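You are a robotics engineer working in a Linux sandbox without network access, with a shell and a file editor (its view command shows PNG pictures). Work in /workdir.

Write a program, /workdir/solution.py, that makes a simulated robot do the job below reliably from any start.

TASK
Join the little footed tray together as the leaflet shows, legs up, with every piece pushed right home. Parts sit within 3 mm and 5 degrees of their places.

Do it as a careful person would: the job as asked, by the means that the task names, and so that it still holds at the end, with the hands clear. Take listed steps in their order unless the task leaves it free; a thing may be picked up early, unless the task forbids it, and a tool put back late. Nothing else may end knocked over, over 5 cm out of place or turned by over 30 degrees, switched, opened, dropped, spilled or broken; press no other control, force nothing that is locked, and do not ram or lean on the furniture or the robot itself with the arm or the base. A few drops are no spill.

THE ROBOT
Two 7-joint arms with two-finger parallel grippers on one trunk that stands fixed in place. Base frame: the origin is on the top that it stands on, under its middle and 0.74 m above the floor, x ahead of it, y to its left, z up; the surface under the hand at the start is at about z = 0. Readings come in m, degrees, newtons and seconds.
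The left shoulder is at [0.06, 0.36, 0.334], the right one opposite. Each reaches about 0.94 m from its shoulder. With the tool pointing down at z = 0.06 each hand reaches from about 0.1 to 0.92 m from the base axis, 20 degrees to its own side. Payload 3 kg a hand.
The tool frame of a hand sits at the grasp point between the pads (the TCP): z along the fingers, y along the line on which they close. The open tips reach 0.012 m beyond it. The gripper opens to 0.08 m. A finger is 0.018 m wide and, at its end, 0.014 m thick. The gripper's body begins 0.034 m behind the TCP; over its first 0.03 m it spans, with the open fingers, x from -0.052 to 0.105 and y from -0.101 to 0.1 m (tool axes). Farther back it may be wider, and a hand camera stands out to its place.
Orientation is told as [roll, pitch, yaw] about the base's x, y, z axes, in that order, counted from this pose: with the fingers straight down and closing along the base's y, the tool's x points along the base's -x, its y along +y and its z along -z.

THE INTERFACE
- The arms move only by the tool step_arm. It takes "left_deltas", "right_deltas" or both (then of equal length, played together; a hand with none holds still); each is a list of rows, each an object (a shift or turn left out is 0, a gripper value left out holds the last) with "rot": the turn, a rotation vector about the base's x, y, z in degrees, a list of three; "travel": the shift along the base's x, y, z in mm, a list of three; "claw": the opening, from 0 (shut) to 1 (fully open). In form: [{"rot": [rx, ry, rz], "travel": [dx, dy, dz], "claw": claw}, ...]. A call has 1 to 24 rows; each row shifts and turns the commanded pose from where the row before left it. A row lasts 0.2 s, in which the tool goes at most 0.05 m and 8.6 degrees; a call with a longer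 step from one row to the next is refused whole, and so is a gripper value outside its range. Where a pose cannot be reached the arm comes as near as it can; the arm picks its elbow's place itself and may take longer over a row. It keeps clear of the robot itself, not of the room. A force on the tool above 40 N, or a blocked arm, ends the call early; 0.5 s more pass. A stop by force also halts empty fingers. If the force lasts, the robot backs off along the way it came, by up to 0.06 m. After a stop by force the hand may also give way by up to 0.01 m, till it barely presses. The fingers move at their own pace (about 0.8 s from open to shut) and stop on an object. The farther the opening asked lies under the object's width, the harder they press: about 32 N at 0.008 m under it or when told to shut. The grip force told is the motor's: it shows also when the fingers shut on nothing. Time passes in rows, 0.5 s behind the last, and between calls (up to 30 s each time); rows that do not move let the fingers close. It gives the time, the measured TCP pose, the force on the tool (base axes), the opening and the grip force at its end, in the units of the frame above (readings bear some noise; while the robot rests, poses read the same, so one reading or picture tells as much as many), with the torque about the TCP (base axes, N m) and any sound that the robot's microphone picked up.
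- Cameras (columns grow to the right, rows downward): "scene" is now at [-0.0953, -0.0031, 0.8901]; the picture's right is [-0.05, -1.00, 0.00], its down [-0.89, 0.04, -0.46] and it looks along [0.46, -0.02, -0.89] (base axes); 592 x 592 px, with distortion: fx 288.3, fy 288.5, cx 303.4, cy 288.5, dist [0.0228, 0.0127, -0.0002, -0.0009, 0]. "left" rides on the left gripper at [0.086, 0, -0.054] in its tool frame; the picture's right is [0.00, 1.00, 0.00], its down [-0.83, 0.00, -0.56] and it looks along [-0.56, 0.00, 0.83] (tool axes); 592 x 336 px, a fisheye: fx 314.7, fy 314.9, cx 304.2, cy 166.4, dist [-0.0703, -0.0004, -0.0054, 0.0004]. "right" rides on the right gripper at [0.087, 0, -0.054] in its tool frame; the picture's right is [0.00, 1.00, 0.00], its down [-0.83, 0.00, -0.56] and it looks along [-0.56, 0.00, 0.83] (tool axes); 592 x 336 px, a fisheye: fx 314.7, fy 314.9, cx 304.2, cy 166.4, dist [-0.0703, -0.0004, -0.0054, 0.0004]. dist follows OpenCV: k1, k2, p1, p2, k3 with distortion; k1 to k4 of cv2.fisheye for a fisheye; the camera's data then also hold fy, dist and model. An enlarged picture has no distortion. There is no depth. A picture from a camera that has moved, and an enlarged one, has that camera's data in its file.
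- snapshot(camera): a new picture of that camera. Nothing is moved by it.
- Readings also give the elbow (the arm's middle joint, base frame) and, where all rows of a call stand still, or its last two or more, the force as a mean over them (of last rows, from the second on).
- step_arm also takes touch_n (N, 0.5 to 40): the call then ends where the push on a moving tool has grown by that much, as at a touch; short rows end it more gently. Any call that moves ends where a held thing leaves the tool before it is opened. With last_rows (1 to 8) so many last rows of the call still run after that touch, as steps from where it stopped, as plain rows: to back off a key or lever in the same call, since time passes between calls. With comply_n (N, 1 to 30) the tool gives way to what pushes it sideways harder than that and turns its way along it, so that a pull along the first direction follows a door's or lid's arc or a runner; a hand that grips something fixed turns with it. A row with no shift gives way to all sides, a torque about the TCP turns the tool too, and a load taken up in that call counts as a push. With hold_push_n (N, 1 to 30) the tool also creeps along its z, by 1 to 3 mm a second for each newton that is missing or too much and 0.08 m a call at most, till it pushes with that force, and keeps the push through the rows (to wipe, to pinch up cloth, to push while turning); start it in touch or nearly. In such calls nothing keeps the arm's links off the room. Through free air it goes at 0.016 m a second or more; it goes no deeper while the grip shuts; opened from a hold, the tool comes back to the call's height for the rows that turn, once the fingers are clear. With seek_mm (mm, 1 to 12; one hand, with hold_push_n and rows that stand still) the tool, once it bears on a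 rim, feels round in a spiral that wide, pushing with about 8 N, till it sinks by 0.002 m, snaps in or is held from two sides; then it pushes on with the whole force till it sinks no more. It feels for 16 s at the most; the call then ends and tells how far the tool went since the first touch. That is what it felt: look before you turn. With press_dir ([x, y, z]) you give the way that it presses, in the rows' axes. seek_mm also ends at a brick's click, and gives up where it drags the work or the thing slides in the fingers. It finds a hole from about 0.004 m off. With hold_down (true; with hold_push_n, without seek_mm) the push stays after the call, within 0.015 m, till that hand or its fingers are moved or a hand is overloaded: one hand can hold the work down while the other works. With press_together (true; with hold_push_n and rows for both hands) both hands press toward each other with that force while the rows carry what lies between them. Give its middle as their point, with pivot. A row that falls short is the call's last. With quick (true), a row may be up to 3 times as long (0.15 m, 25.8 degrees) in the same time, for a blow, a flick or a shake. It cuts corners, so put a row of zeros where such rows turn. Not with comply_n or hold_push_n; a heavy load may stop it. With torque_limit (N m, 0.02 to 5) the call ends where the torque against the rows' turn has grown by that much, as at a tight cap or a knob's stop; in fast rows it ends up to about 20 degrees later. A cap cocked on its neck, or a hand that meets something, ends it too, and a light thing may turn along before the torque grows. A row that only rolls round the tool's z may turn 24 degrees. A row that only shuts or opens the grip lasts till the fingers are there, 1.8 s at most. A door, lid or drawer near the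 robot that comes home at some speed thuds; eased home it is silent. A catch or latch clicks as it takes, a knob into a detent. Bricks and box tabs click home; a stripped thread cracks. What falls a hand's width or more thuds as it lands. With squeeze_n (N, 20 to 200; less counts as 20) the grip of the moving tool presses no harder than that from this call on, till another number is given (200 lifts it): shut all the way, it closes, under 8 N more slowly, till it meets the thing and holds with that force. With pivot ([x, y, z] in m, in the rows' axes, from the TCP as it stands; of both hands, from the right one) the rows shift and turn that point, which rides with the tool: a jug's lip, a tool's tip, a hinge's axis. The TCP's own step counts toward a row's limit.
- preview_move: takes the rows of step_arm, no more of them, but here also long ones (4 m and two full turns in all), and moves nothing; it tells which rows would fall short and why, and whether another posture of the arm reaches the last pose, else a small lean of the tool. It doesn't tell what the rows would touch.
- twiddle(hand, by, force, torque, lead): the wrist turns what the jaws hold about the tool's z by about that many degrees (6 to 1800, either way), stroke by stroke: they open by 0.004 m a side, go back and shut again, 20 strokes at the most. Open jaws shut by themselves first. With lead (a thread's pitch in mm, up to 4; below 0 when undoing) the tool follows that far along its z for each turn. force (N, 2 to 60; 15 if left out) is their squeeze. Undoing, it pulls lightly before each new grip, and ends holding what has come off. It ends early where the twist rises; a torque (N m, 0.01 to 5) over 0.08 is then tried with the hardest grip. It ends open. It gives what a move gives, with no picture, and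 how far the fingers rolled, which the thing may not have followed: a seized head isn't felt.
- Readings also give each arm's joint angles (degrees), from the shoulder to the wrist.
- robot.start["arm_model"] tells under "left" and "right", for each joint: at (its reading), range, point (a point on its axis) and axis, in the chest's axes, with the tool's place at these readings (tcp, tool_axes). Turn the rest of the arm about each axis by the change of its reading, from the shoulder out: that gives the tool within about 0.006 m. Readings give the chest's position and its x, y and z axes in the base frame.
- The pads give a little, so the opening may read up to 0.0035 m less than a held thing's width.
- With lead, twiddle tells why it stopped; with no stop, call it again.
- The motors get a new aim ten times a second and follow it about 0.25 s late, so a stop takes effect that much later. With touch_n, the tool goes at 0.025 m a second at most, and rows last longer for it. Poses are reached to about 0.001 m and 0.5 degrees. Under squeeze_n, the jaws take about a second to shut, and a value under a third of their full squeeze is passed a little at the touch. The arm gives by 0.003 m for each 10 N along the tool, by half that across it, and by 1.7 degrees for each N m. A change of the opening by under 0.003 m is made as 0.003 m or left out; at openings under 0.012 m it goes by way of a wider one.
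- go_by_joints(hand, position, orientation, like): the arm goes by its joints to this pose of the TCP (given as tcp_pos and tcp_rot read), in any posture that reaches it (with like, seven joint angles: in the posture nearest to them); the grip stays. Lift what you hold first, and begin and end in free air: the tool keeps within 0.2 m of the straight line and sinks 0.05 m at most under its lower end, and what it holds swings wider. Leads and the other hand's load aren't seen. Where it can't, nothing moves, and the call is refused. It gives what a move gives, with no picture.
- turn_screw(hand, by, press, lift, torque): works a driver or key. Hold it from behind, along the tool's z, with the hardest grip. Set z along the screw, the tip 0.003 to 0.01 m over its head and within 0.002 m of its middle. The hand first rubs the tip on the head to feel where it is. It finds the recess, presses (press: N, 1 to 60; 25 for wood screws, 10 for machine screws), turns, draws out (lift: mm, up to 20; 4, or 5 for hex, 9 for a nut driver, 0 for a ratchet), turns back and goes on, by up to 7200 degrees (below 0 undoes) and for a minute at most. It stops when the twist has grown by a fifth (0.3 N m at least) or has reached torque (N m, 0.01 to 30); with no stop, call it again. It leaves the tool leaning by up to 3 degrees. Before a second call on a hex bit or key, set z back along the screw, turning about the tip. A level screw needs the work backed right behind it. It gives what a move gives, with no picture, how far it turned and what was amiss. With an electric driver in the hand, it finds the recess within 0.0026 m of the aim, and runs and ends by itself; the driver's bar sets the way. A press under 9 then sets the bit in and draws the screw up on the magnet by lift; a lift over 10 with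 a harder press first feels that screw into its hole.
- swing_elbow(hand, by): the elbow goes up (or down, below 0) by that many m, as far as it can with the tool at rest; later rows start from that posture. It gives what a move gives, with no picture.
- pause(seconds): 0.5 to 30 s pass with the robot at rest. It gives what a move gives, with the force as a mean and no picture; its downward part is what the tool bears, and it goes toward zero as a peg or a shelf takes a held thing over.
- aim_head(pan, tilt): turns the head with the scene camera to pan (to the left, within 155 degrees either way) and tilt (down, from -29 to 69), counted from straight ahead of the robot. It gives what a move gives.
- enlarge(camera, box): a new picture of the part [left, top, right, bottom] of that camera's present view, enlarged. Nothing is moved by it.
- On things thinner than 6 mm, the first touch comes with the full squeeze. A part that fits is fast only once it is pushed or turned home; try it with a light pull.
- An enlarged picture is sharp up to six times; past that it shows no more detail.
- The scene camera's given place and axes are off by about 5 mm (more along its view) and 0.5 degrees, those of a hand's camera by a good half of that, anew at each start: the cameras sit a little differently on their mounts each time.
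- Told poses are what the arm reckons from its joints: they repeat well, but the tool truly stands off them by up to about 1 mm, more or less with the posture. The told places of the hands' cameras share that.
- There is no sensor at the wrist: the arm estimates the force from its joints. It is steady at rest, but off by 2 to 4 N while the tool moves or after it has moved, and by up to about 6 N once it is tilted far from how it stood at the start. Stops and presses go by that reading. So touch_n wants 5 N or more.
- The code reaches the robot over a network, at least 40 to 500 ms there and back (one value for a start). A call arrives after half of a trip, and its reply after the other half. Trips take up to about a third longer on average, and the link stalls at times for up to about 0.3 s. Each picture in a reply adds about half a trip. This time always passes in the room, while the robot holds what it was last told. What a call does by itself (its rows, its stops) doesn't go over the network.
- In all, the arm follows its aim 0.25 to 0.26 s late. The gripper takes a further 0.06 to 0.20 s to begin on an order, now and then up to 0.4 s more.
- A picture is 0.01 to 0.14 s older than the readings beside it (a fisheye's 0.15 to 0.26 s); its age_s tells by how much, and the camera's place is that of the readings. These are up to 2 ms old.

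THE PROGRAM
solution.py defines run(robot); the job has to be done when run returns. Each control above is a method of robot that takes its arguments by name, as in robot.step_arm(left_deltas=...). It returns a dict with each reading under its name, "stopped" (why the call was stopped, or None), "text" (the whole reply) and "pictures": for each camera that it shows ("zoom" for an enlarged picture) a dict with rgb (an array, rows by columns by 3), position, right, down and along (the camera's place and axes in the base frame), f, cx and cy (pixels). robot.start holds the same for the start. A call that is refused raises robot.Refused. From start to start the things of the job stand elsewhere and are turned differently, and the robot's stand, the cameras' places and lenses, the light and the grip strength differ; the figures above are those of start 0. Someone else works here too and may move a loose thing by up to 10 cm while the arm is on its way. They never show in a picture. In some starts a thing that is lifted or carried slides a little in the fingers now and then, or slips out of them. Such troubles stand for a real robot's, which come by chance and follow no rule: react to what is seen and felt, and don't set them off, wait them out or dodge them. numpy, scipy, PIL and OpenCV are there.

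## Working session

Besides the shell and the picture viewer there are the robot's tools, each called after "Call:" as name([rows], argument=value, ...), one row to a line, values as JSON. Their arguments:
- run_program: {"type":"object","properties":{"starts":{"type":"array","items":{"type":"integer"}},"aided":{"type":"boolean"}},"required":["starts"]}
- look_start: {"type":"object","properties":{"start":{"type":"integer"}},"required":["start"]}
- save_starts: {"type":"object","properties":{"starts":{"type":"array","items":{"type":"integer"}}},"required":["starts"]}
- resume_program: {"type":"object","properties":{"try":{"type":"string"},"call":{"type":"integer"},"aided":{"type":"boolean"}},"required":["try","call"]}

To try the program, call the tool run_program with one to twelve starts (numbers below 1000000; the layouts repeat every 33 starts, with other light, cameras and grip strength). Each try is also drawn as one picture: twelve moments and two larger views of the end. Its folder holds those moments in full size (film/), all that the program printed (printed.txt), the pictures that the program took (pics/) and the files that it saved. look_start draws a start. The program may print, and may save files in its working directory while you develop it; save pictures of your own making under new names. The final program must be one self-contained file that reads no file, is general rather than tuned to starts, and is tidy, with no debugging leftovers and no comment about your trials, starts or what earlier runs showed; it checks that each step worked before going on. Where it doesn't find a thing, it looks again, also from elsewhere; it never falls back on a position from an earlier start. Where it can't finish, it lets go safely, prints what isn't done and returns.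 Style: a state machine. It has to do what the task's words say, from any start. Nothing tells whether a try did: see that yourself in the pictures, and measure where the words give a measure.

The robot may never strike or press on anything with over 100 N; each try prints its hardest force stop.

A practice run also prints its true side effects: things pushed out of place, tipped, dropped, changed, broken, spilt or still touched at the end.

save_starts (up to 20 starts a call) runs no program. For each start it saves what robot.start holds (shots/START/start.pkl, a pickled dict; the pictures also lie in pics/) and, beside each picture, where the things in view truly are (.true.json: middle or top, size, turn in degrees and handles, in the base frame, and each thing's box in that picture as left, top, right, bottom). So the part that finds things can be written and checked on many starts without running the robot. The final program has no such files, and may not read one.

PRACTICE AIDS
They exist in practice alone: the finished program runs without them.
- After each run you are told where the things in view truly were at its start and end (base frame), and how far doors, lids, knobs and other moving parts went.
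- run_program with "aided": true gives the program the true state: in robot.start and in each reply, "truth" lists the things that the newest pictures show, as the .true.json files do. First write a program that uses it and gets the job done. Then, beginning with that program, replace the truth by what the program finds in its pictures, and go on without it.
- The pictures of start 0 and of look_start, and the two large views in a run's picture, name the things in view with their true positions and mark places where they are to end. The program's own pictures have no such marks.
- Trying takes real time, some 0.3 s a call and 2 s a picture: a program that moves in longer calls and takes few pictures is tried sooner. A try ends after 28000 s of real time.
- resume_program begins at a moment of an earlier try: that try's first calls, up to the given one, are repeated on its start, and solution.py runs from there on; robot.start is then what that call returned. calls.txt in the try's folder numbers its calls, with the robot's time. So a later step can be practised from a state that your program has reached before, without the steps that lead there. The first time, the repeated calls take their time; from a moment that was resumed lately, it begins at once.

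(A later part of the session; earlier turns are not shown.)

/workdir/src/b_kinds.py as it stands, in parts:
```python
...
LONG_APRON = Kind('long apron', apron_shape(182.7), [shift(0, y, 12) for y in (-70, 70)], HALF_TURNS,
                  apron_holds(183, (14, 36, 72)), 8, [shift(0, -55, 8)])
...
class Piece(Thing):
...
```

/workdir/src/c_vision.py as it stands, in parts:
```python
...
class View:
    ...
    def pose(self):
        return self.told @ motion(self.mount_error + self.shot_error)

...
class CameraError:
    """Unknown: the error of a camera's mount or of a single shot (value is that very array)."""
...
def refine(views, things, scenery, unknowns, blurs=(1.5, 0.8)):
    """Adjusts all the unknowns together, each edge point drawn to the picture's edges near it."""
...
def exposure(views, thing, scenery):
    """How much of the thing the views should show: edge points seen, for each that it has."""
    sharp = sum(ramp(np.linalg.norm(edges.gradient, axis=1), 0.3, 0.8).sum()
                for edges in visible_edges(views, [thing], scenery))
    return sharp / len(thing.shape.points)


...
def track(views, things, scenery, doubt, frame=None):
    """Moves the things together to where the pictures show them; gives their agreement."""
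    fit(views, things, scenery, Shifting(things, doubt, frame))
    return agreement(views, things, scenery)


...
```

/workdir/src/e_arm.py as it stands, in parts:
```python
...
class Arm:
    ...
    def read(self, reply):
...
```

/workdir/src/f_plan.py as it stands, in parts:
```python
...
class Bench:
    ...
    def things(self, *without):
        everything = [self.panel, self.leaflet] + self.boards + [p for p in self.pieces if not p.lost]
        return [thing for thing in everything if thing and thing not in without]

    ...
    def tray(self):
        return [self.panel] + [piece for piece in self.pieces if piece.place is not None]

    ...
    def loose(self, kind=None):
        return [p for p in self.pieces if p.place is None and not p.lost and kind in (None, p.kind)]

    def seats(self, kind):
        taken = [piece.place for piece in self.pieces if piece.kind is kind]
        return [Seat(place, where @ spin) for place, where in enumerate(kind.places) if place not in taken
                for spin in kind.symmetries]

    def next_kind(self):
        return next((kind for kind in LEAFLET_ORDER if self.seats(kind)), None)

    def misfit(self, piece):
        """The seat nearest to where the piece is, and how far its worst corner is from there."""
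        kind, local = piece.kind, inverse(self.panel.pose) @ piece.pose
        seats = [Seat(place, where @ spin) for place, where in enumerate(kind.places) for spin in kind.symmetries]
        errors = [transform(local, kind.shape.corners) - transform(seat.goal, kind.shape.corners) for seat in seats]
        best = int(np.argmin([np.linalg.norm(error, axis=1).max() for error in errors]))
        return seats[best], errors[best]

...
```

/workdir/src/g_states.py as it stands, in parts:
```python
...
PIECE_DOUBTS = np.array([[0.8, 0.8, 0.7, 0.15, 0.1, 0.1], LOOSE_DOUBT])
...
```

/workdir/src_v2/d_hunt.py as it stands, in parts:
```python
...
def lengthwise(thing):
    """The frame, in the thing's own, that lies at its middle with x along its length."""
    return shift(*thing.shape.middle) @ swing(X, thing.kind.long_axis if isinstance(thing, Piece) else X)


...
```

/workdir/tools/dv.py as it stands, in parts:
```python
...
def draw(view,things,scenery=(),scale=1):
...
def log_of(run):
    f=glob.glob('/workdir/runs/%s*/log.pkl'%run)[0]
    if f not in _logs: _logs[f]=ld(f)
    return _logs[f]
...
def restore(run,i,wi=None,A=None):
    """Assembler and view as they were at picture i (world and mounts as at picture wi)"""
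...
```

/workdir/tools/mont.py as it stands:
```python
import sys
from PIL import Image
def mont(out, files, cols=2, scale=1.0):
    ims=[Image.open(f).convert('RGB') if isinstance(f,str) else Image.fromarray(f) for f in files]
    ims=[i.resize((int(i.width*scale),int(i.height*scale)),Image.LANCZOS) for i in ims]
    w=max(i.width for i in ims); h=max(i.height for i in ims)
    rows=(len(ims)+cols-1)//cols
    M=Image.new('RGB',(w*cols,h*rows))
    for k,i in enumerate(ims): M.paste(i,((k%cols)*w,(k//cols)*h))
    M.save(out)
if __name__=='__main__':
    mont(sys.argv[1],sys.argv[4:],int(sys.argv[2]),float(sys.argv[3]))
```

Call:
run_program(starts=[1,2,3,4])

```text
start 1: the program ran to its end; ended at 384 s after 204 calls; force stops 0; side effects: none; picture: runs/019_start1/film.png
truly, at the start (base frame, m): footed tray panel middle [0.614, 0.039, 0.01], turned -102.0 degrees; square leg middle [0.581, -0.165, 0.07], turned 90.0 degrees; square leg middle [0.564, 0.251, 0.07], turned 93.0 degrees; square leg middle [0.582, -0.365, 0.07], turned 90.0 degrees; square leg middle [0.553, 0.451, 0.07], turned 93.0 degrees; long apron middle [0.635, -0.265, 0.028], turned 90.0 degrees; short apron middle [0.692, -0.264, 0.028], turned 90.0 degrees; long stretcher middle [0.525, -0.265, 0.022], turned 90.0 degrees; foot runner middle [0.426, -0.263, 0.013], turned 82.0 degrees; long apron middle [0.611, 0.354, 0.028], turned 93.0 degrees; short apron middle [0.668, 0.357, 0.028], turned 93.0 degrees; long stretcher middle [0.502, 0.348, 0.022], turned 93.0 degrees; foot runner middle [0.435, 0.466, 0.016], turned -75.0 degrees; first footed tray board middle [0.58, -0.265, 0.009], turned 90.0 degrees; second footed tray board middle [0.557, 0.351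, 0.009], turned 93.0 degrees
truly, at the end (base frame, m): footed tray panel middle [0.614, 0.039, 0.01], turned -102.0 degrees; square leg middle [0.581, -0.165, 0.07], turned 90.0 degrees; square leg middle [0.564, 0.251, 0.07], turned 93.0 degrees; square leg middle [0.582, -0.365, 0.07], turned 90.0 degrees; square leg middle [0.553, 0.451, 0.07], turned 93.0 degrees; long apron middle [0.635, -0.265, 0.028], turned 90.0 degrees; short apron middle [0.692, -0.264, 0.028], turned 90.0 degrees; long stretcher middle [0.525, -0.265, 0.022], turned 90.0 degrees; foot runner middle [0.426, -0.263, 0.013], turned 82.0 degrees; long apron middle [0.611, 0.354, 0.028], turned 93.0 degrees; short apron middle [0.668, 0.357, 0.028], turned 93.0 degrees; long stretcher middle [0.502, 0.348, 0.022], turned 93.0 degrees; foot runner middle [0.435, 0.466, 0.016], turned -75.0 degrees
Setback: the long apron is not where it was.
Setback: the long apron is not where it was.
Setback: the long apron is not where it was.
Setback: the long apron is not where it was.
Setback: the long apron is not where it was.
Not joined: 2 x long apron, 2 x short apron, 4 x leg, 2 x stretcher, 2 x foot runner

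start 2: the program ran to its end; ended at 648 s after 378 calls; force stops 0; side effects: none; picture: runs/019_start2/film.png
truly, at the start (base frame, m): footed tray panel middle [0.531, 0.026, 0.01], turned 7.0 degrees; square leg middle [0.569, -0.151, 0.07], turned 92.0 degrees; square leg middle [0.574, 0.212, 0.07], turned 96.0 degrees; square leg middle [0.577, -0.35, 0.07], turned 92.0 degrees; square leg middle [0.555, 0.411, 0.07], turned 96.0 degrees; long apron middle [0.626, -0.248, 0.028], turned 92.0 degrees; short apron middle [0.683, -0.246, 0.028], turned 92.0 degrees; long stretcher middle [0.516, -0.253, 0.022], turned 92.0 degrees; foot runner middle [0.455, -0.255, 0.023], turned 92.0 degrees; long apron middle [0.617, 0.317, 0.028], turned 96.0 degrees; short apron middle [0.674, 0.322, 0.028], turned 96.0 degrees; long stretcher middle [0.508, 0.306, 0.022], turned 96.0 degrees; foot runner middle [0.411, 0.268, 0.011], turned -85.0 degrees; first footed tray board middle [0.571, -0.251, 0.009], turned 92.0 degrees; second footed tray board middle [0.562, 0.311, 0.009], turned 96.0 degrees; footed tray leaflet middle [0.24, 0.131, 0.133], turned 95.0 degrees
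truly, at the end (base frame, m): footed tray panel middle [0.531, 0.026, 0.01], turned 7.0 degrees; square leg middle [0.642, -0.03, 0.072], turned -173.0 degrees; square leg middle [0.42, 0.082, 0.072], turned 8.0 degrees; square leg middle [0.438, -0.057, 0.072], turned 97.0 degrees; square leg middle [0.624, 0.109, 0.072], turned 97.0 degrees; long apron middle [0.521, 0.095, 0.032], turned -172.0 degrees; short apron middle [0.429, 0.012, 0.032], turned 97.0 degrees; long stretcher middle [0.54, -0.043, 0.081], turned 8.0 degrees; foot runner middle [0.429, 0.013, 0.127], turned 98.0 degrees; long apron middle [0.54, -0.044, 0.032], turned -172.0 degrees; short apron middle [0.633, 0.039, 0.032], turned 97.0 degrees; long stretcher middle [0.522, 0.095, 0.081], turned -172.0 degrees; foot runner middle [0.633, 0.04, 0.127], turned -83.0 degrees
The tray is joined.

start 3: the program ran to its end; ended at 1119 s after 576 calls; force stops 0; side effects: none; picture: runs/019_start3/film.png
truly, at the start (base frame, m): footed tray panel middle [0.539, -0.009, 0.01], turned 92.0 degrees; square leg middle [0.533, -0.238, 0.07], turned 87.0 degrees; square leg middle [0.509, 0.198, 0.07], turned 92.0 degrees; square leg middle [0.525, -0.438, 0.07], turned 87.0 degrees; square leg middle [0.503, 0.398, 0.07], turned 92.0 degrees; long apron middle [0.582, -0.34, 0.028], turned 87.0 degrees; short apron middle [0.639, -0.342, 0.028], turned 87.0 degrees; long stretcher middle [0.472, -0.335, 0.022], turned 87.0 degrees; foot runner middle [0.405, -0.442, 0.018], turned -79.0 degrees; long apron middle [0.559, 0.3, 0.028], turned 92.0 degrees; short apron middle [0.616, 0.301, 0.028], turned 92.0 degrees; long stretcher middle [0.449, 0.297, 0.022],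 turned 92.0 degrees; foot runner middle [0.388, 0.295, 0.023], turned 92.0 degrees; second footed tray board middle [0.504, 0.298, 0.009], turned 92.0 degrees; first footed tray board middle [0.527, -0.338, 0.009], turned 87.0 degrees; footed tray leaflet middle [0.192, -0.039, 0.133], turned 89.0 degrees
truly, at the end (base frame, m): footed tray panel middle [0.539, -0.009, 0.01], turned 92.0 degrees; square leg middle [0.612, -0.11, 0.072], turned 92.0 degrees; square leg middle [0.466, 0.091, 0.072], turned 92.0 degrees; square leg middle [0.472, -0.114, 0.072], turned -88.0 degrees; square leg middle [0.606, 0.096, 0.072], turned 2.0 degrees; long apron middle [0.609, -0.007, 0.032], turned 92.0 degrees; short apron middle [0.535, 0.093, 0.032], turned -178.0 degrees; long stretcher middle [0.609, -0.007, 0.081], turned 92.0 degrees; foot runner middle [0.543, -0.113, 0.127], turned -178.0 degrees; long apron middle [0.469, -0.012, 0.032], turned 92.0 degrees; short apron middle [0.542, -0.112, 0.032], turned 2.0 degrees; long stretcher middle [0.47, -0.012, 0.081], turned 92.0 degrees; foot runner middle [0.536, 0.093, 0.127], turned -178.0 degrees
Setback: the long apron is not where it was.
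Setback: the long apron is not where it was.
Setback: the long apron is not where it was.
Setback: the long apron is not where it was.
Setback: no hand can take a long apron.
The tray is joined.
853 heard: thud

start 4: the program ran to its end; ended at 709 s after 393 calls; force stops 0; side effects: none; picture: runs/019_start4/film.png
truly, at the start (base frame, m): footed tray panel middle [0.536, 0.058, 0.01], turned -174.0 degrees; square leg middle [0.568, -0.12, 0.07], turned 91.0 degrees; square leg middle [0.557, 0.288, 0.07], turned 83.0 degrees; square leg middle [0.573, -0.319, 0.07], turned 91.0 degrees; square leg middle [0.581, 0.487, 0.07], turned 83.0 degrees; long apron middle [0.624, -0.218, 0.028], turned 91.0 degrees; short apron middle [0.681, -0.217, 0.028], turned 91.0 degrees; long stretcher middle [0.514, -0.221, 0.022], turned 91.0 degrees; foot runner middle [0.419, -0.186, 0.016], turned -69.0 degrees; long apron middle [0.621, 0.381, 0.028], turned 83.0 degrees; short apron middle [0.678, 0.375, 0.028], turned 83.0 degrees; long stretcher middle [0.512, 0.395, 0.022], turned 83.0 degrees; foot runner middle [0.436, 0.437, 0.019], turned -97.0 degrees; first footed tray board middle [0.569, -0.22, 0.009], turned 91.0 degrees; footed tray leaflet middle [0.223, 0.078, 0.133], turned 98.0 degrees; second footed tray board middle [0.567, 0.388, 0.009], turned 83.0 degrees
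truly, at the end (base frame, m): footed tray panel middle [0.536, 0.058, 0.01], turned -174.0 degrees; square leg middle [0.646, -0.001, 0.072], turned 96.0 degrees; square leg middle [0.427, 0.118, 0.072], turned 5.0 degrees; square leg middle [0.441, -0.021, 0.072], turned -174.0 degrees; square leg middle [0.632, 0.138, 0.072], turned 96.0 degrees; long apron middle [0.529, 0.128, 0.032], turned 6.0 degrees; short apron middle [0.434, 0.048, 0.032], turned 96.0 degrees; long stretcher middle [0.543, -0.012, 0.081], turned -174.0 degrees; foot runner middle [0.639, 0.068, 0.127], turned -84.0 degrees; long apron middle [0.543, -0.011, 0.032], turned -174.0 degrees; short apron middle [0.639, 0.068, 0.032], turned 96.0 degrees; long stretcher middle [0.53, 0.128, 0.081], turned -175.0 degrees; foot runner middle [0.434, 0.048, 0.127], turned -84.0 degrees
The tray is joined.
```

```bash
cd /workdir; sed -n 1,75p runs/019_start1/log.txt | cut -c1-140 | grep -v "sd 3.0\|sd 5.0" | head -24; grep -n "^\[approach" -A5 runs/019_start1/log.txt | cut -c1-140 | head -30; awk '{print $2}' /tmp/mc1.txt | sort | uniq -c
```

```text
[survey] t=0 cpu=0 
   pic 0 scene
   hunt leaflet q 0.70 [260.9 -28.1 131.6] [-0.2 -0.1 87.1] 2.5s
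   pic 1 scene
   hunt panel q 0.89 [615.   37.4  10.2] [   0.    -0.1 -101.9] 2.6s
   pic 2 scene
   hunt board q 0.84 [557.  349.3  63.4] [-0.   0.2 93.3] 3.5s
   pic 3 scene
   hunt board q 0.84 [ 581.8 -266.3   65.3] [ 0.   0.2 90.3] 3.8s
[calibrate] t=10 cpu=6 
   pic 4 scene
   pic 5 scene
   pic 6 left
   pic 7 left
   pic 8 left
    straighten left [-58.6, -23.3, 0.6, 129.8, 0.0, 73.5, 0.0] None
   pic 9 right
   pic 10 right
   pic 11 right
   track leaflet 1 q 0.70 [-1.   2.   0.1  0.1 -0.1 -0.1] sd 6.0
   track panel 1 q 0.89 [ 0.   0.   0.1 -0.  -0.   0. ] sd 0.8
   track board 6 q 0.76 [ 0.   0.  -0.1  0.  -0.1  0. ] sd 0.8
   track long apron 1 q 0.79 [-0.   0.   0.1  0.   0.   0. ] sd 0.8
   track short apron 1 q 0.75 [-0.1 -0.1 -0.   0.1 -0.   0. ] sd 0.8
53:[approach] t=62 cpu=18 right long apron cost 0.00 open 28 place 0
54-   pic 12 right
55-   track long apron 1 q 0.59 [ 0.8  0.2  0.5  0.  -0.   0. ] sd 0.8
56-   track long apron 1 q 0.73 [ 2.9  0.3 -5.8  0.5 -3.8 -0. ] sd 3.0
57-Setback: the long apron is not where it was.
58-[recover] t=80 cpu=19 
--
82:[approach] t=110 cpu=21 left long apron cost 0.00 open 28 place 1
83-   pic 16 left
84-   track long apron 1 q 0.69 [-0.4 -0.  -0.7  0.  -0.   0. ] sd 0.8
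85-   track long apron 1 q 0.81 [-2.  -0.1 -5.9 -0.3  3.   0. ] sd 3.0
86-Setback: the long apron is not where it was.
87-[recover] t=116 cpu=21 
--
110:[approach] t=142 cpu=24 right long apron cost 0.00 open 28 place 0
111-   pic 20 right
112-   track long apron 1 q 0.60 [-0.   0.8  0.6 -0.  -0.  -0. ] sd 0.8
113-   track long apron 1 q 0.72 [ 1.7  0.9 -4.5  0.3 -3.2 -0.1] sd 3.0
114-Setback: the long apron is not where it was.
115-[recover] t=148 cpu=24 
--
138:[approach] t=175 cpu=27 left long apron cost 0.00 open 28 place 1
139-   pic 24 left
140-   track long apron 1 q 0.67 [-0.3  0.4  0.1  0.   0.   0. ] sd 0.8
141-   track long apron 1 q 0.79 [-1.9  0.6 -5.1  0.5  3.1  0. ] sd 3.0
142-Setback: the long apron is not where it was.
143-[recover] t=181 cpu=27 
--
166:[approach] t=207 cpu=30 right long apron cost 0.00 open 28 place 0
167-   pic 28 right
      5 NONE
      2 NOSPOT
     91 direct
     42 handover
      4 setdown
```

```bash
cd /workdir && grep "Setback\|^\[.*approach\|hunt\|straighten" runs/019_start3/log.txt | cut -c1-150 | head -70; for n in 2 3 4; do grep -c withdraw runs/019_start$n/log.txt; done
```

```text
   hunt leaflet q 0.61 [196.8 -29.1 131.3] [-0.1 -0.1 89.3] 2.5s
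   hunt panel q 0.89 [546.7   2.4  11.6] [  0.4   0.2 -88.1] 2.5s
   hunt board q 0.84 [ 535.2 -326.5   65. ] [-0.3 -0.4 87.8] 3.2s
   hunt board q 0.84 [510.1 309.7  68.2] [-0.6 -0.5 91.8] 2.3s
    straighten right [-58.4, -23.4, 0.4, 130.0, 0.0, 73.4, -0.2] None
   hunt foot runner q 0.81 [ 404.8 -442.    17.8] [ -0.5  -5.5 101.4] 7.2s
   hunt foot runner q 0.81 [388.  295.   23.3] [-179.4    0.1  -88.5] 7.1s
[approach] t=67 cpu=19 left long apron cost 0.00 open 28 place 0
Setback: the long apron is not where it was.
    straighten left [-58.0, -23.3, 0.0, 129.8, 0.0, 73.6, -0.1] None
[approach] t=118 cpu=21 right long apron cost 0.00 open 28 place 0
Setback: the long apron is not where it was.
[approach] t=154 cpu=24 left long apron cost 0.00 open 28 place 0
[approach] t=209 cpu=25 right long apron cost 0.00 open 28 place 1
Setback: the long apron is not where it was.
    straighten right [-58.8, -23.6, 0.6, 130.1, 0.4, 73.3, -0.3] None
[approach] t=247 cpu=28 right long apron cost 0.00 open 28 place 1
Setback: the long apron is not where it was.
[approach] t=283 cpu=31 right long apron cost 0.00 open 28 place 1
Setback: the long apron is not where it was.
    straighten right [-58.6, -23.5, 0.5, 130.1, 0.1, 73.3, -0.3] None
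[approach] t=321 cpu=34 right long apron cost 0.00 open 28 place 1
[approach] t=376 cpu=35 left short apron cost 0.00 open 28 place 0
[approach] t=430 cpu=36 right short apron cost 0.15 open 28 place 0
[approach] t=484 cpu=38 left leg cost 0.00 open 36 place 0
[approach] t=570 cpu=40 right leg cost 0.00 open 36 place 3
[approach] t=628 cpu=42 left leg cost 0.00 open 36 place 1
[approach] t=678 cpu=43 right leg cost 0.00 open 36 place 2
[approach] t=720 cpu=44 right stretcher cost 0.00 open 46 place 1
[approach] t=775 cpu=45 left stretcher cost 0.00 open 46 place 0
    straighten left [-57.7, -23.5, -0.3, 130.0, -0.2, 73.4, 0.0] None
[approach] t=828 cpu=46 right foot runner cost 0.00 open 41 place 0
Setback: the right arm was stopped: stopped in row 12 (right hand): the held thing left the tool; the commanded pose is now the measured one.
   hunt foot runner q 0.74 [476.9 230.2  19.1] [ -90.6   -0.  -112.9] 2.3s
[approach] t=899 cpu=51 right foot runner cost 0.10 open 41 place 1
    straighten right [-58.8, -23.3, 0.7, 129.7, 0.2, 73.7, -0.3] None
[approach] t=951 cpu=52 left foot runner cost 0.00 open 33 place 0
    straighten right [-58.4, -23.3, 0.2, 129.8, 0.2, 73.5, -0.3] None
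Setback: no hand can take a long apron.
   hunt long apron q 0.00 [468.8 -11.4  31.7] [ 0.7  0.2 91.7] 2.5s
0
4
2
```

```bash
cd /workdir && sed -i 's/A.rig.hand_view(A.rig.arms\[e\[.camera.\]==.right.\])/A.rig.hand_view(A.rig.arms[e["camera"]=="right"])/' tools/dv.py && python - <<'E'
exec(open('/workdir/tools/dv.py').read())
A,v=restore('019_start1',12); b=A.bench
p=min(b.loose(LONG_APRON),key=lambda p:np.linalg.norm(p.middle-A.rig.arms[1].pose[:3,3]))
print(v.image.shape,v.focal)
f=p.pose@lengthwise(p); P=p.pose
ims=[]
for d in PIECE_DOUBTS:
    p.pose=P; print(track([v],[p],b.things(),d,f)); ims.append(draw(v,[p],b.things(),1.3))
mont('view/a.png',ims,2,1)
E
grep -n "^\[inspect" -A60 runs/019_start3/log.txt | cut -c1-120 | grep -B3 -A3 "long apron" | head -50
```

```text
(592, 592, 4) 406.6
0.5879802913161527
0.7286328386705488
739-   pic 106 right
740-   track panel 13 q 0.67 [-0.4  0.2  0.5  0.1  0.2  0.1] sd 0.8
741-   track panel 13 q 0.67 [-0.4  0.2  0.5  0.1  0.3  0.1] sd 5.0
742-   track long apron 1 q 0.64 [-0.7  0.8  0.7 -0.   0.   0.1] sd 0.8
743-   track long apron 1 q 0.63 [-0.7  0.7  0.9 -1.2  0.1  0.1] sd 3.0
744-   misfit long apron xy 1.2 z 0.6..0.7
745-   track short apron 1 q 0.73 [ 0.2 -0.5 -0.6 -0.   0.  -0. ] sd 0.8
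746-   track short apron 1 q 0.74 [ 0.2 -0.7 -0.7 -0.6  0.5 -0.3] sd 3.0
747-   misfit short apron xy 0.6 z -0.7..-0.6
748-   track stretcher 1 q 0.74 [ 0.3  0.  -0.1 -0.  -0.  -0.1] sd 0.8
749-   track stretcher 1 q 0.74 [ 0.3 -0.  -0.1 -0.4 -0.  -0.2] sd 3.0
750-   misfit stretcher xy 0.4 z -0.1..-0.0
751-   track long apron 1 q 0.56 [ 1.6  0.5 -1.   0.  -0.1  0. ] sd 0.8
752-   track long apron 1 q 0.63 [ 2.7  0.5 -0.5  1.6 -0.6 -0.2] sd 3.0
753-   misfit long apron xy 3.2 z -1.6..0.6
754-   track short apron 1 q 0.73 [-0.4  0.   0.1 -0.   0.   0.1] sd 0.8
755-   track short apron 1 q 0.75 [-0.4 -0.3  0.  -1.3  0.2  0.5] sd 3.0
756-   misfit short apron xy 0.4 z 0.1..0.1
--
765-   misfit foot runner xy 0.4 z 0.3..0.4
766-[choose] t=1028 cpu=56 
767-    straighten right [-58.4, -23.3, 0.2, 129.8, 0.2, 73.5, -0.3] None
768-Setback: no hand can take a long apron.
769-[recover] t=1041 cpu=60 
770-[search] t=1041 cpu=60 
771-   pic 107 right
--
773-   pic 109 right
774-   track panel 12 q 0.70 [ 0.2 -0.3  0.1  0.1  0.2  0. ] sd 0.8
775-   track panel 12 q 0.70 [ 0.2 -0.3  0.1  0.1  0.3  0. ] sd 5.0
776-   track long apron 1 q 0.61 [-0.3  0.1 -0.1  0.   0.   0. ] sd 0.8
777-   track long apron 1 q 0.62 [-0.7  0.3 -0.5  1.9 -0.2  0.3] sd 3.0
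778-   misfit long apron xy 0.3 z -0.2..-0.1
779-   track short apron 1 q 0.73 [ 0.3 -0.1 -0.3 -0.   0.   0. ] sd 0.8
780-   track short apron 1 q 0.73 [ 0.3 -0.2 -0.3 -0.8  0.2  0. ] sd 3.0
781-   misfit short apron xy 0.3 z -0.3..-0.3
782-   track stretcher 1 q 0.75 [ 0.2 -0.  -0.1  0.  -0.  -0.1] sd 0.8
783-   track stretcher 1 q 0.75 [ 0.2 -0.  -0.2  0.  -0.  -0.2] sd 3.0
784-   misfit stretcher xy 0.3 z -0.2..-0.1
785-   track long apron 1 q 0.41 [-0.3 -0.5 -0.2  0.   0.   0. ] sd 0.8
786-   track long apron 1 q 0.48 [-2.9 -0.8 -0.1 -1.2  1.   0.1] sd 3.0
787-   hunt long apron q 0.00 [468.8 -11.4  31.7] [ 0.7  0.2 91.7] 2.5s
788-   misfit long apron xy 0.4 z -0.8..0.3
789-   track short apron 1 q 0.66 [-0.5 -0.1  0.1 -0.  -0.   0.1] sd 0.8
790-   track short apron 1 q 0.67 [-0.5 -0.5  0.1 -1.5 -0.1  0.3] sd 3.0
791-   misfit short apron xy 0.5 z 0.1..0.1
--
805-   pic 112 right
806-   track panel 13 q 0.67 [-0.1  0.4  0.4  0.1  0.2 -0. ] sd 0.8
807-   track panel 13 q 0.67 [-0.1  0.4  0.4  0.1  0.3  0. ] sd 5.0
```

View /workdir/view/a.png

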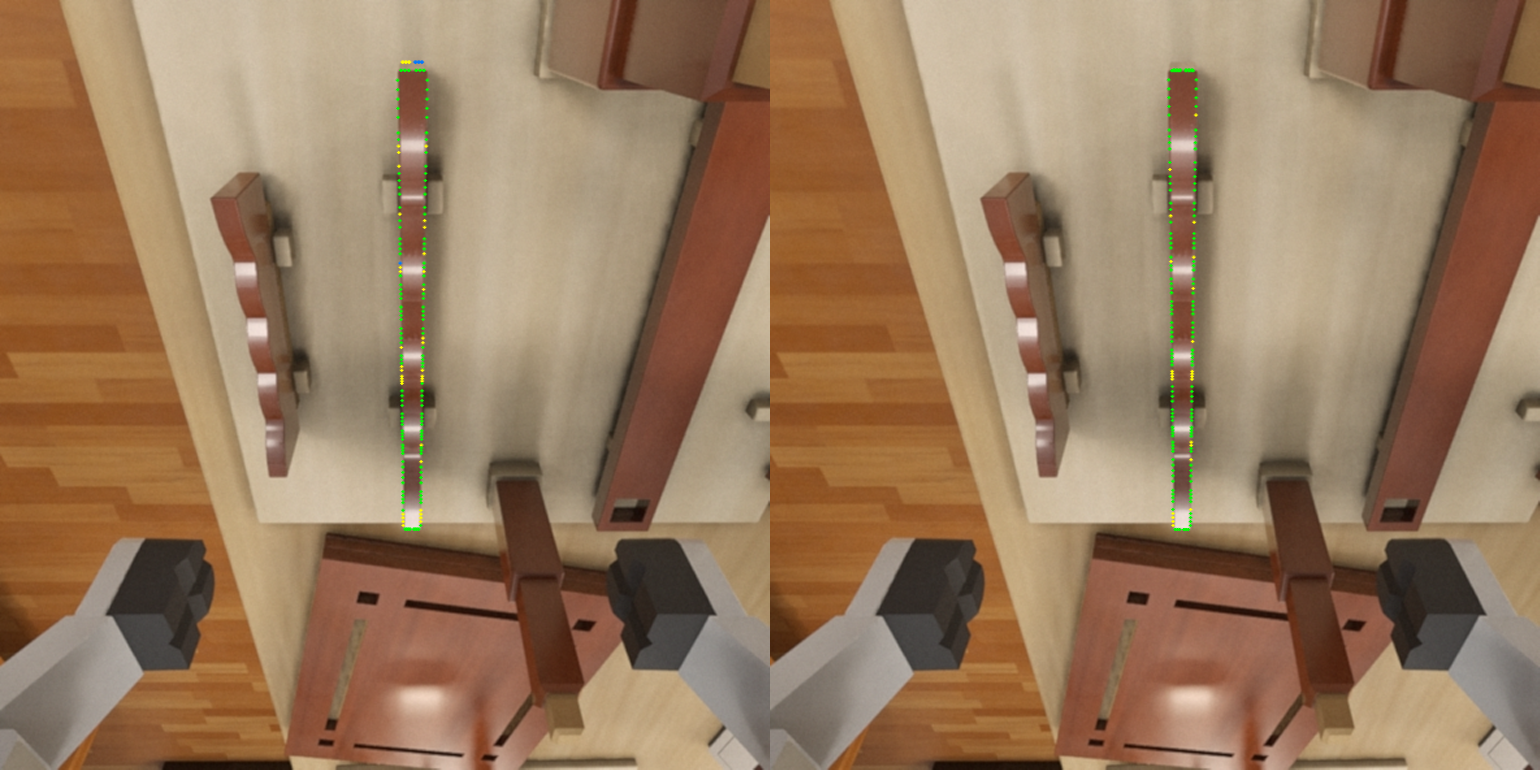

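```bash
cd /workdir && cat > t12.py <<'E'
exec(open('/workdir/tools/dv.py').read())
from collections import defaultdict
res=defaultdict(list)
for run in sys.argv[1:]:
    L=log_of(run); P=L['pics']
    for i,e in enumerate(P):
        if e['state']=='release' and e['camera']!='scene' and i+2<len(P):
            A,v=restore(run,i,i+2); _,v2=restore(run,i+1,A=A); b=A.bench
            refine([v2],b.tray(),b.things(),[CameraError(v2.shot_error,(1.5,1.5,1.5,.02,.02,.1))],(2.5,1.5,.8))
            vs=[v,v2]
            nk=b.next_kind()
            tests=[(p,1) for p in b.tray()[1:]]+([(Piece(nk,b.panel.pose@s.goal),0) for s in b.seats(nk)[::len(nk.symmetries)]] if nk else [])
            for p,there in tests:
                ex=exposure(vs,p,b.things())
                if ex<0.4: continue
                P0=p.pose; f=p.pose@lengthwise(p); q=[]
                for d in PIECE_DOUBTS:
                    q.append(track(vs,[p],b.things(),d,f)); er=b.misfit(p)[1]; p.pose=P0
                res[p.name,there].append((q[0],q[1]-q[0],er[:,2].max()*(q[1]-q[0]>.06)))
for k,v in sorted(res.items()):
    v=np.array(v); print(k,len(v),'q',np.percentile(v[:,0],[0,10,50,90,100]),'gain',np.percentile(v[:,1],[50,90,100]),'z',v[:,2].max().round(1))
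E
time python t12.py 019_start2 019_start3 019_start4; grep -h -B12 "^\[withdraw" runs/019_start3/log.txt runs/019_start4/log.txt | grep "height left\|track.*sd 0.5\|stopped" | cut -c1-120
```

```text
('foot runner', 0) 7 q [0.14 0.16 0.25 0.3  0.31] gain [0.04 0.08 0.08] z 7.8
('foot runner', 1) 8 q [0.72 0.73 0.78 0.83 0.85] gain [0.   0.01 0.01] z 0.0
('leg', 0) 20 q [0.03 0.09 0.17 0.21 0.23] gain [0.07 0.12 0.21] z 5.2
('leg', 1) 42 q [0.58 0.66 0.72 0.81 0.83] gain [0.   0.02 0.04] z -0.0
('long apron', 0) 2 q [0.11 0.12 0.18 0.24 0.25] gain [0.23 0.27 0.29] z 6.1
('long apron', 1) 52 q [0.56 0.72 0.8  0.86 0.89] gain [0.   0.02 0.03] z 0.0
('short apron', 0) 9 q [0.07 0.08 0.11 0.26 0.31] gain [0.23 0.31 0.37] z 4.0
('short apron', 1) 45 q [0.59 0.69 0.75 0.84 0.9 ] gain [0.01 0.03 0.1 ] z 0.2
('stretcher', 0) 7 q [0.15 0.17 0.23 0.26 0.29] gain [0.15 0.18 0.21] z 5.3
('stretcher', 1) 18 q [0.68 0.69 0.75 0.83 0.85] gain [0.   0.01 0.01] z 0.0
   track leg 1 q 0.77 [ 0.3  0.   0.5 -0.  -0.   0. ] sd 0.5
    l [466.2  90.3 114.2] [ -0.1  -0.4 -88.3] F[0.4 0.6 1.9] gap 16.0 j[ 2 15 30] stopped in row 5 (left hand): the forc
   height left 7.0
   track leg 1 q 0.77 [ 0.1 -0.1 -0.1  0.1  0.  -0. ] sd 0.5
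    l [465.2  89.2 114.9] [ -0.1  -0.3 -88.4] F[0.4 1.  1.6] gap 16.0 j[ 2 15 30] stopped in row 4 (left hand): the forc
   height left 7.5
   track leg 1 q 0.77 [ 0.2 -0.  -0.2  0.   0.   0. ] sd 0.5
    l [465.4  91.5 115.3] [ -0.1  -0.4 -87.9] F[-0.3  1.5  0. ] gap 16.0 j[ 2 14 30] stopped in row 4 (left hand): the f
   height left 8.4
   track leg 1 q 0.74 [-0.4  0.2  0.3 -0.1 -0.1  0. ] sd 0.5
    r [ 611.9 -110.1  114.3] [ 0.2 -0.1  1.8] F[-0.6  0.3  2. ] gap 16.0 j[ 1 30 24] stopped in row 6 (right hand): the 
   height left 6.9
   track leg 1 q 0.67 [ 0.1 -0.1 -0.1  0.  -0.1 -0. ] sd 0.5
    l [631.6 137.9 114.9] [-0.4 -0.1  5.6] F[-2.7 -0.9  0.3] gap 15.9 j[ 1 30 21] stopped in row 5 (left hand): the forc
   height left 7.4
   track leg 1 q 0.68 [ 0.2 -0.1 -0.1 -0.  -0.  -0. ] sd 0.5
    l [633.5 137.8 116.1] [-0.2 -0.1  5.6] F[-1.   0.4 -1.2] gap 15.9 j[ 1 30 20] stopped in row 5 (left hand): the forc
   height left 8.6
real	0m36.159s
user	1m10.179s
sys	0m0.432s
```

```bash
cd /workdir && grep "NONE\|NOSPOT\|setdown" /tmp/mc1.txt; for n in 2 3 4; do awk '/^\[approach/{w=$4" "$5" "$6} /^\[withdraw/{print FILENAME,w,$2}' runs/019_start$n/log.txt; done; grep -h -o "j\[[^]]*\]" runs/019_start[234]/log.txt | tr -d 'j[]' | awk '{a=($3<0?-$3:$3); if(a>m)m=a; if($1>M)M=$1} END{print "max |j3|",m,"max j1",M}'; grep -n "t=899" -A32 runs/019_start3/log.txt | cut -c1-130 | grep -v "pic\|sd 3\|sd 5"
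```

```text
2 NOSPOT short_apron n 22 k 3 z 12 slope 0 - 1.3s
16 NONE leg n 12 k 6 z 25 slope -11 stray 4.7s
48 setdown leg n 3 k 4 z 50 slope -24 stray 11.9s
52 NONE leg n 27 k 7 z 11 slope 0 - 1.8s
55 NONE stretcher n 27 k 9 z 42 slope 8 stray 8.0s
62 setdown leg n 9 k 7 z 25 slope 7 stray 4.0s
67 setdown leg n 19 k 4 z 23 slope -8 - 12.4s
74 NONE foot_runner n 4 k 10 z 50 slope -22 stray 10.7s
90 NONE leg n 17 k 4 z 21 slope -4 - 3.4s
109 NOSPOT leg n 13 k 6 z 38 slope 0 - 6.3s
111 setdown long_apron n 11 k 1 z 21 slope 0 - 2.8s
runs/019_start3/log.txt left leg cost t=513
runs/019_start3/log.txt left leg cost t=525
runs/019_start3/log.txt left leg cost t=539
runs/019_start3/log.txt right leg cost t=597
runs/019_start4/log.txt left leg cost t=457
runs/019_start4/log.txt left leg cost t=472
max |j3| 48 max j1 47
664:[approach] t=899 cpu=51 right foot runner cost 0.10 open 41 place 1
666-   track foot runner 1 q 0.86 [-0.1 -0.1  0.3 -0.   0.   0. ] sd 0.8
668-[grasp] t=907 cpu=51 
669-    r [ 410.9 -481.4  155.1] [ -0.7 -15.1 101.4] F[-0.3  1.7  0.6] gap 41.8 j[-21  -7  -2] 
670-    r [ 404.7 -446.4   24.2] [ -0.7 -15.2 101.4] F[-0.5  1.   1.1] gap 41.8 j[-20  17   6] 
671-    r [ 404.6 -446.4   24.3] [ -0.8 -15.2 101.4] F[-0.7  1.1  1.2] gap 21.4 j[-20  17   6] 
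672-    r [ 404.7 -446.6   44.2] [ -0.7 -15.1 101.4] F[ 1.5  1.5 -1.7] gap 21.4 j[-19  13   4] 
673-[carry] t=919 cpu=51 
674-[line_up] t=925 cpu=51 
676-   track panel 11 q 0.78 [-0.2  0.   0.5 -0.   0.  -0. ] sd 0.8
679-   track foot runner 1 q 0.53 [0.6 0.2 1.5 0.  0.  0.1] sd 0.5
681-[insert] t=926 cpu=52 
682-    r [ 537.7 -113.3  166.5] [ -0.2 -10.2   1.9] F[-0.5  0.5  0.2] gap 21.2 j[12 10 15] 
683-    r [ 536.6 -112.7  152.5] [ -0.2 -10.2   2. ] F[-0.4  2.2  0.5] gap 21.2 j[12 12 14] 
684-    r [ 538.  -113.   152.4] [ -0.2 -10.2   1.9] F[0.1 2.8 0.9] gap 21.2 j[12 12 14] 
685-    r [ 538.4 -113.2  136.6] [ -0.1 -10.2   1.9] F[-0.1  3.9  3.1] gap 21.2 j[13 15 13] 
686-   height left 0.3
687-[press] t=934 cpu=52 
688-[release] t=935 cpu=52 
689-    r [ 532.7 -113.3  169.9] [  0.1 -10.4   1.9] F[ 0.7  1.3 -1.2] gap 35.3 j[12  9 15] 
691-   track panel 12 q 0.71 [0.1 0.6 0.1 0.  0.2 0. ] sd 0.8
694-   track foot runner 1 q 0.72 [ 0.  -0.   0.1  0.  -0.  -0. ] sd 0.8
696-   misfit foot runner xy 0.1 z 0.0..0.1
```

```bash
cd /workdir && grep -n "t=951" -A44 runs/019_start3/log.txt | cut -c1-130 | grep -v "sd 3\|sd 5"; ls runs/019_start3/film
```

```text
700:[approach] t=951 cpu=52 left foot runner cost 0.00 open 33 place 0
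701-   pic 99 left
702-   track foot runner 1 q 0.77 [-0.2 -0.1  0.2 -0.  -0.  -0. ] sd 0.8
704-[grasp] t=958 cpu=52 
705-    l [479.7 233.3 154.7] [  -0.3    0.1 -112.8] F[ 0.7  1.4 -0.1] gap 33.8 j[ 7  0 10] 
706-    l [479.  233.4  31. ] [  -0.3    0.1 -112.8] F[0.2 1.  0.8] gap 33.8 j[10 22  5] 
707-    l [478.8 233.5  30.7] [  -0.3    0.1 -112.8] F[0.2 1.1 0.9] gap 13.2 j[10 22  5] 
708-    l [478.6 233.7  50.7] [  -0.3    0.1 -112.8] F[ 1.4  0.6 -1.5] gap 13.2 j[ 9 18  7] 
709-[carry] t=969 cpu=52 
710-[line_up] t=978 cpu=52 
711-   pic 100 left
712-   track panel 12 q 0.68 [-0.1 -0.1 -1.   0.1  0.2 -0.2] sd 0.8
714-   pic 101 scene
715-   track foot runner 1 q 0.73 [ 0.1  0.2  1.8 -0.   0.2 -0. ] sd 0.5
717-[insert] t=980 cpu=53 
718-    l [532.4 106.1 160.3] [-89.8   0.3   1.8] F[-1.2  0.4 -0.8] gap 13.2 j[ 1 29  6] 
719-    l [532.3 106.2 143.1] [-89.8   0.3   1.8] F[0.6 1.8 0. ] gap 13.2 j[ 1 31  6] 
720-    l [532.2 106.1 143.2] [-89.8   0.3   1.8] F[0.6 1.8 0. ] gap 13.2 j[ 1 31  6] 
721-    l [531.1 107.1 142.9] [-89.8   0.3   1.7] F[ 1.1  1.3 -0.1] gap 13.2 j[ 1 31  6] 
722-    l [532.1 106.7 127. ] [-89.9   0.1   1.8] F[0.6 1.3 3.7] gap 13.2 j[ 1 34  6] 
723-   height left 0.3
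724-[press] t=989 cpu=53 
725-[release] t=990 cpu=53 
726-    l [531.6 141.5 126.4] [-90.2   0.    1.7] F[-0.5 -0.8  0.8] gap 27.3 j[-2 34  4] 
727-   pic 102 left
728-   track panel 13 q 0.73 [ 0.5  0.  -0.9  0.   0.2 -0.1] sd 0.8
730-   pic 103 scene
731-   track foot runner 1 q 0.77 [ 0.1  0.1 -0.1 -0.   0.1  0. ] sd 0.8
733-   misfit foot runner xy 0.2 z -0.0..0.2
734-Joined a foot runner.
735-[choose] t=999 cpu=53 
736-[inspect] t=999 cpu=53 
737-   pic 104 right
738-   pic 105 right
739-   pic 106 right
740-   track panel 13 q 0.67 [-0.4  0.2  0.5  0.1  0.2  0.1] sd 0.8
742-   track long apron 1 q 0.64 [-0.7  0.8  0.7 -0.   0.   0.1] sd 0.8
744-   misfit long apron xy 1.2 z 0.6..0.7
00_0s.png
01_30s.png
02_66s.png
03_116s.png
04_172s.png
05_245s.png
06_384s.png
07_536s.png
08_704s.png
09_825s.png
10_966s.png
11_1119s.png
```

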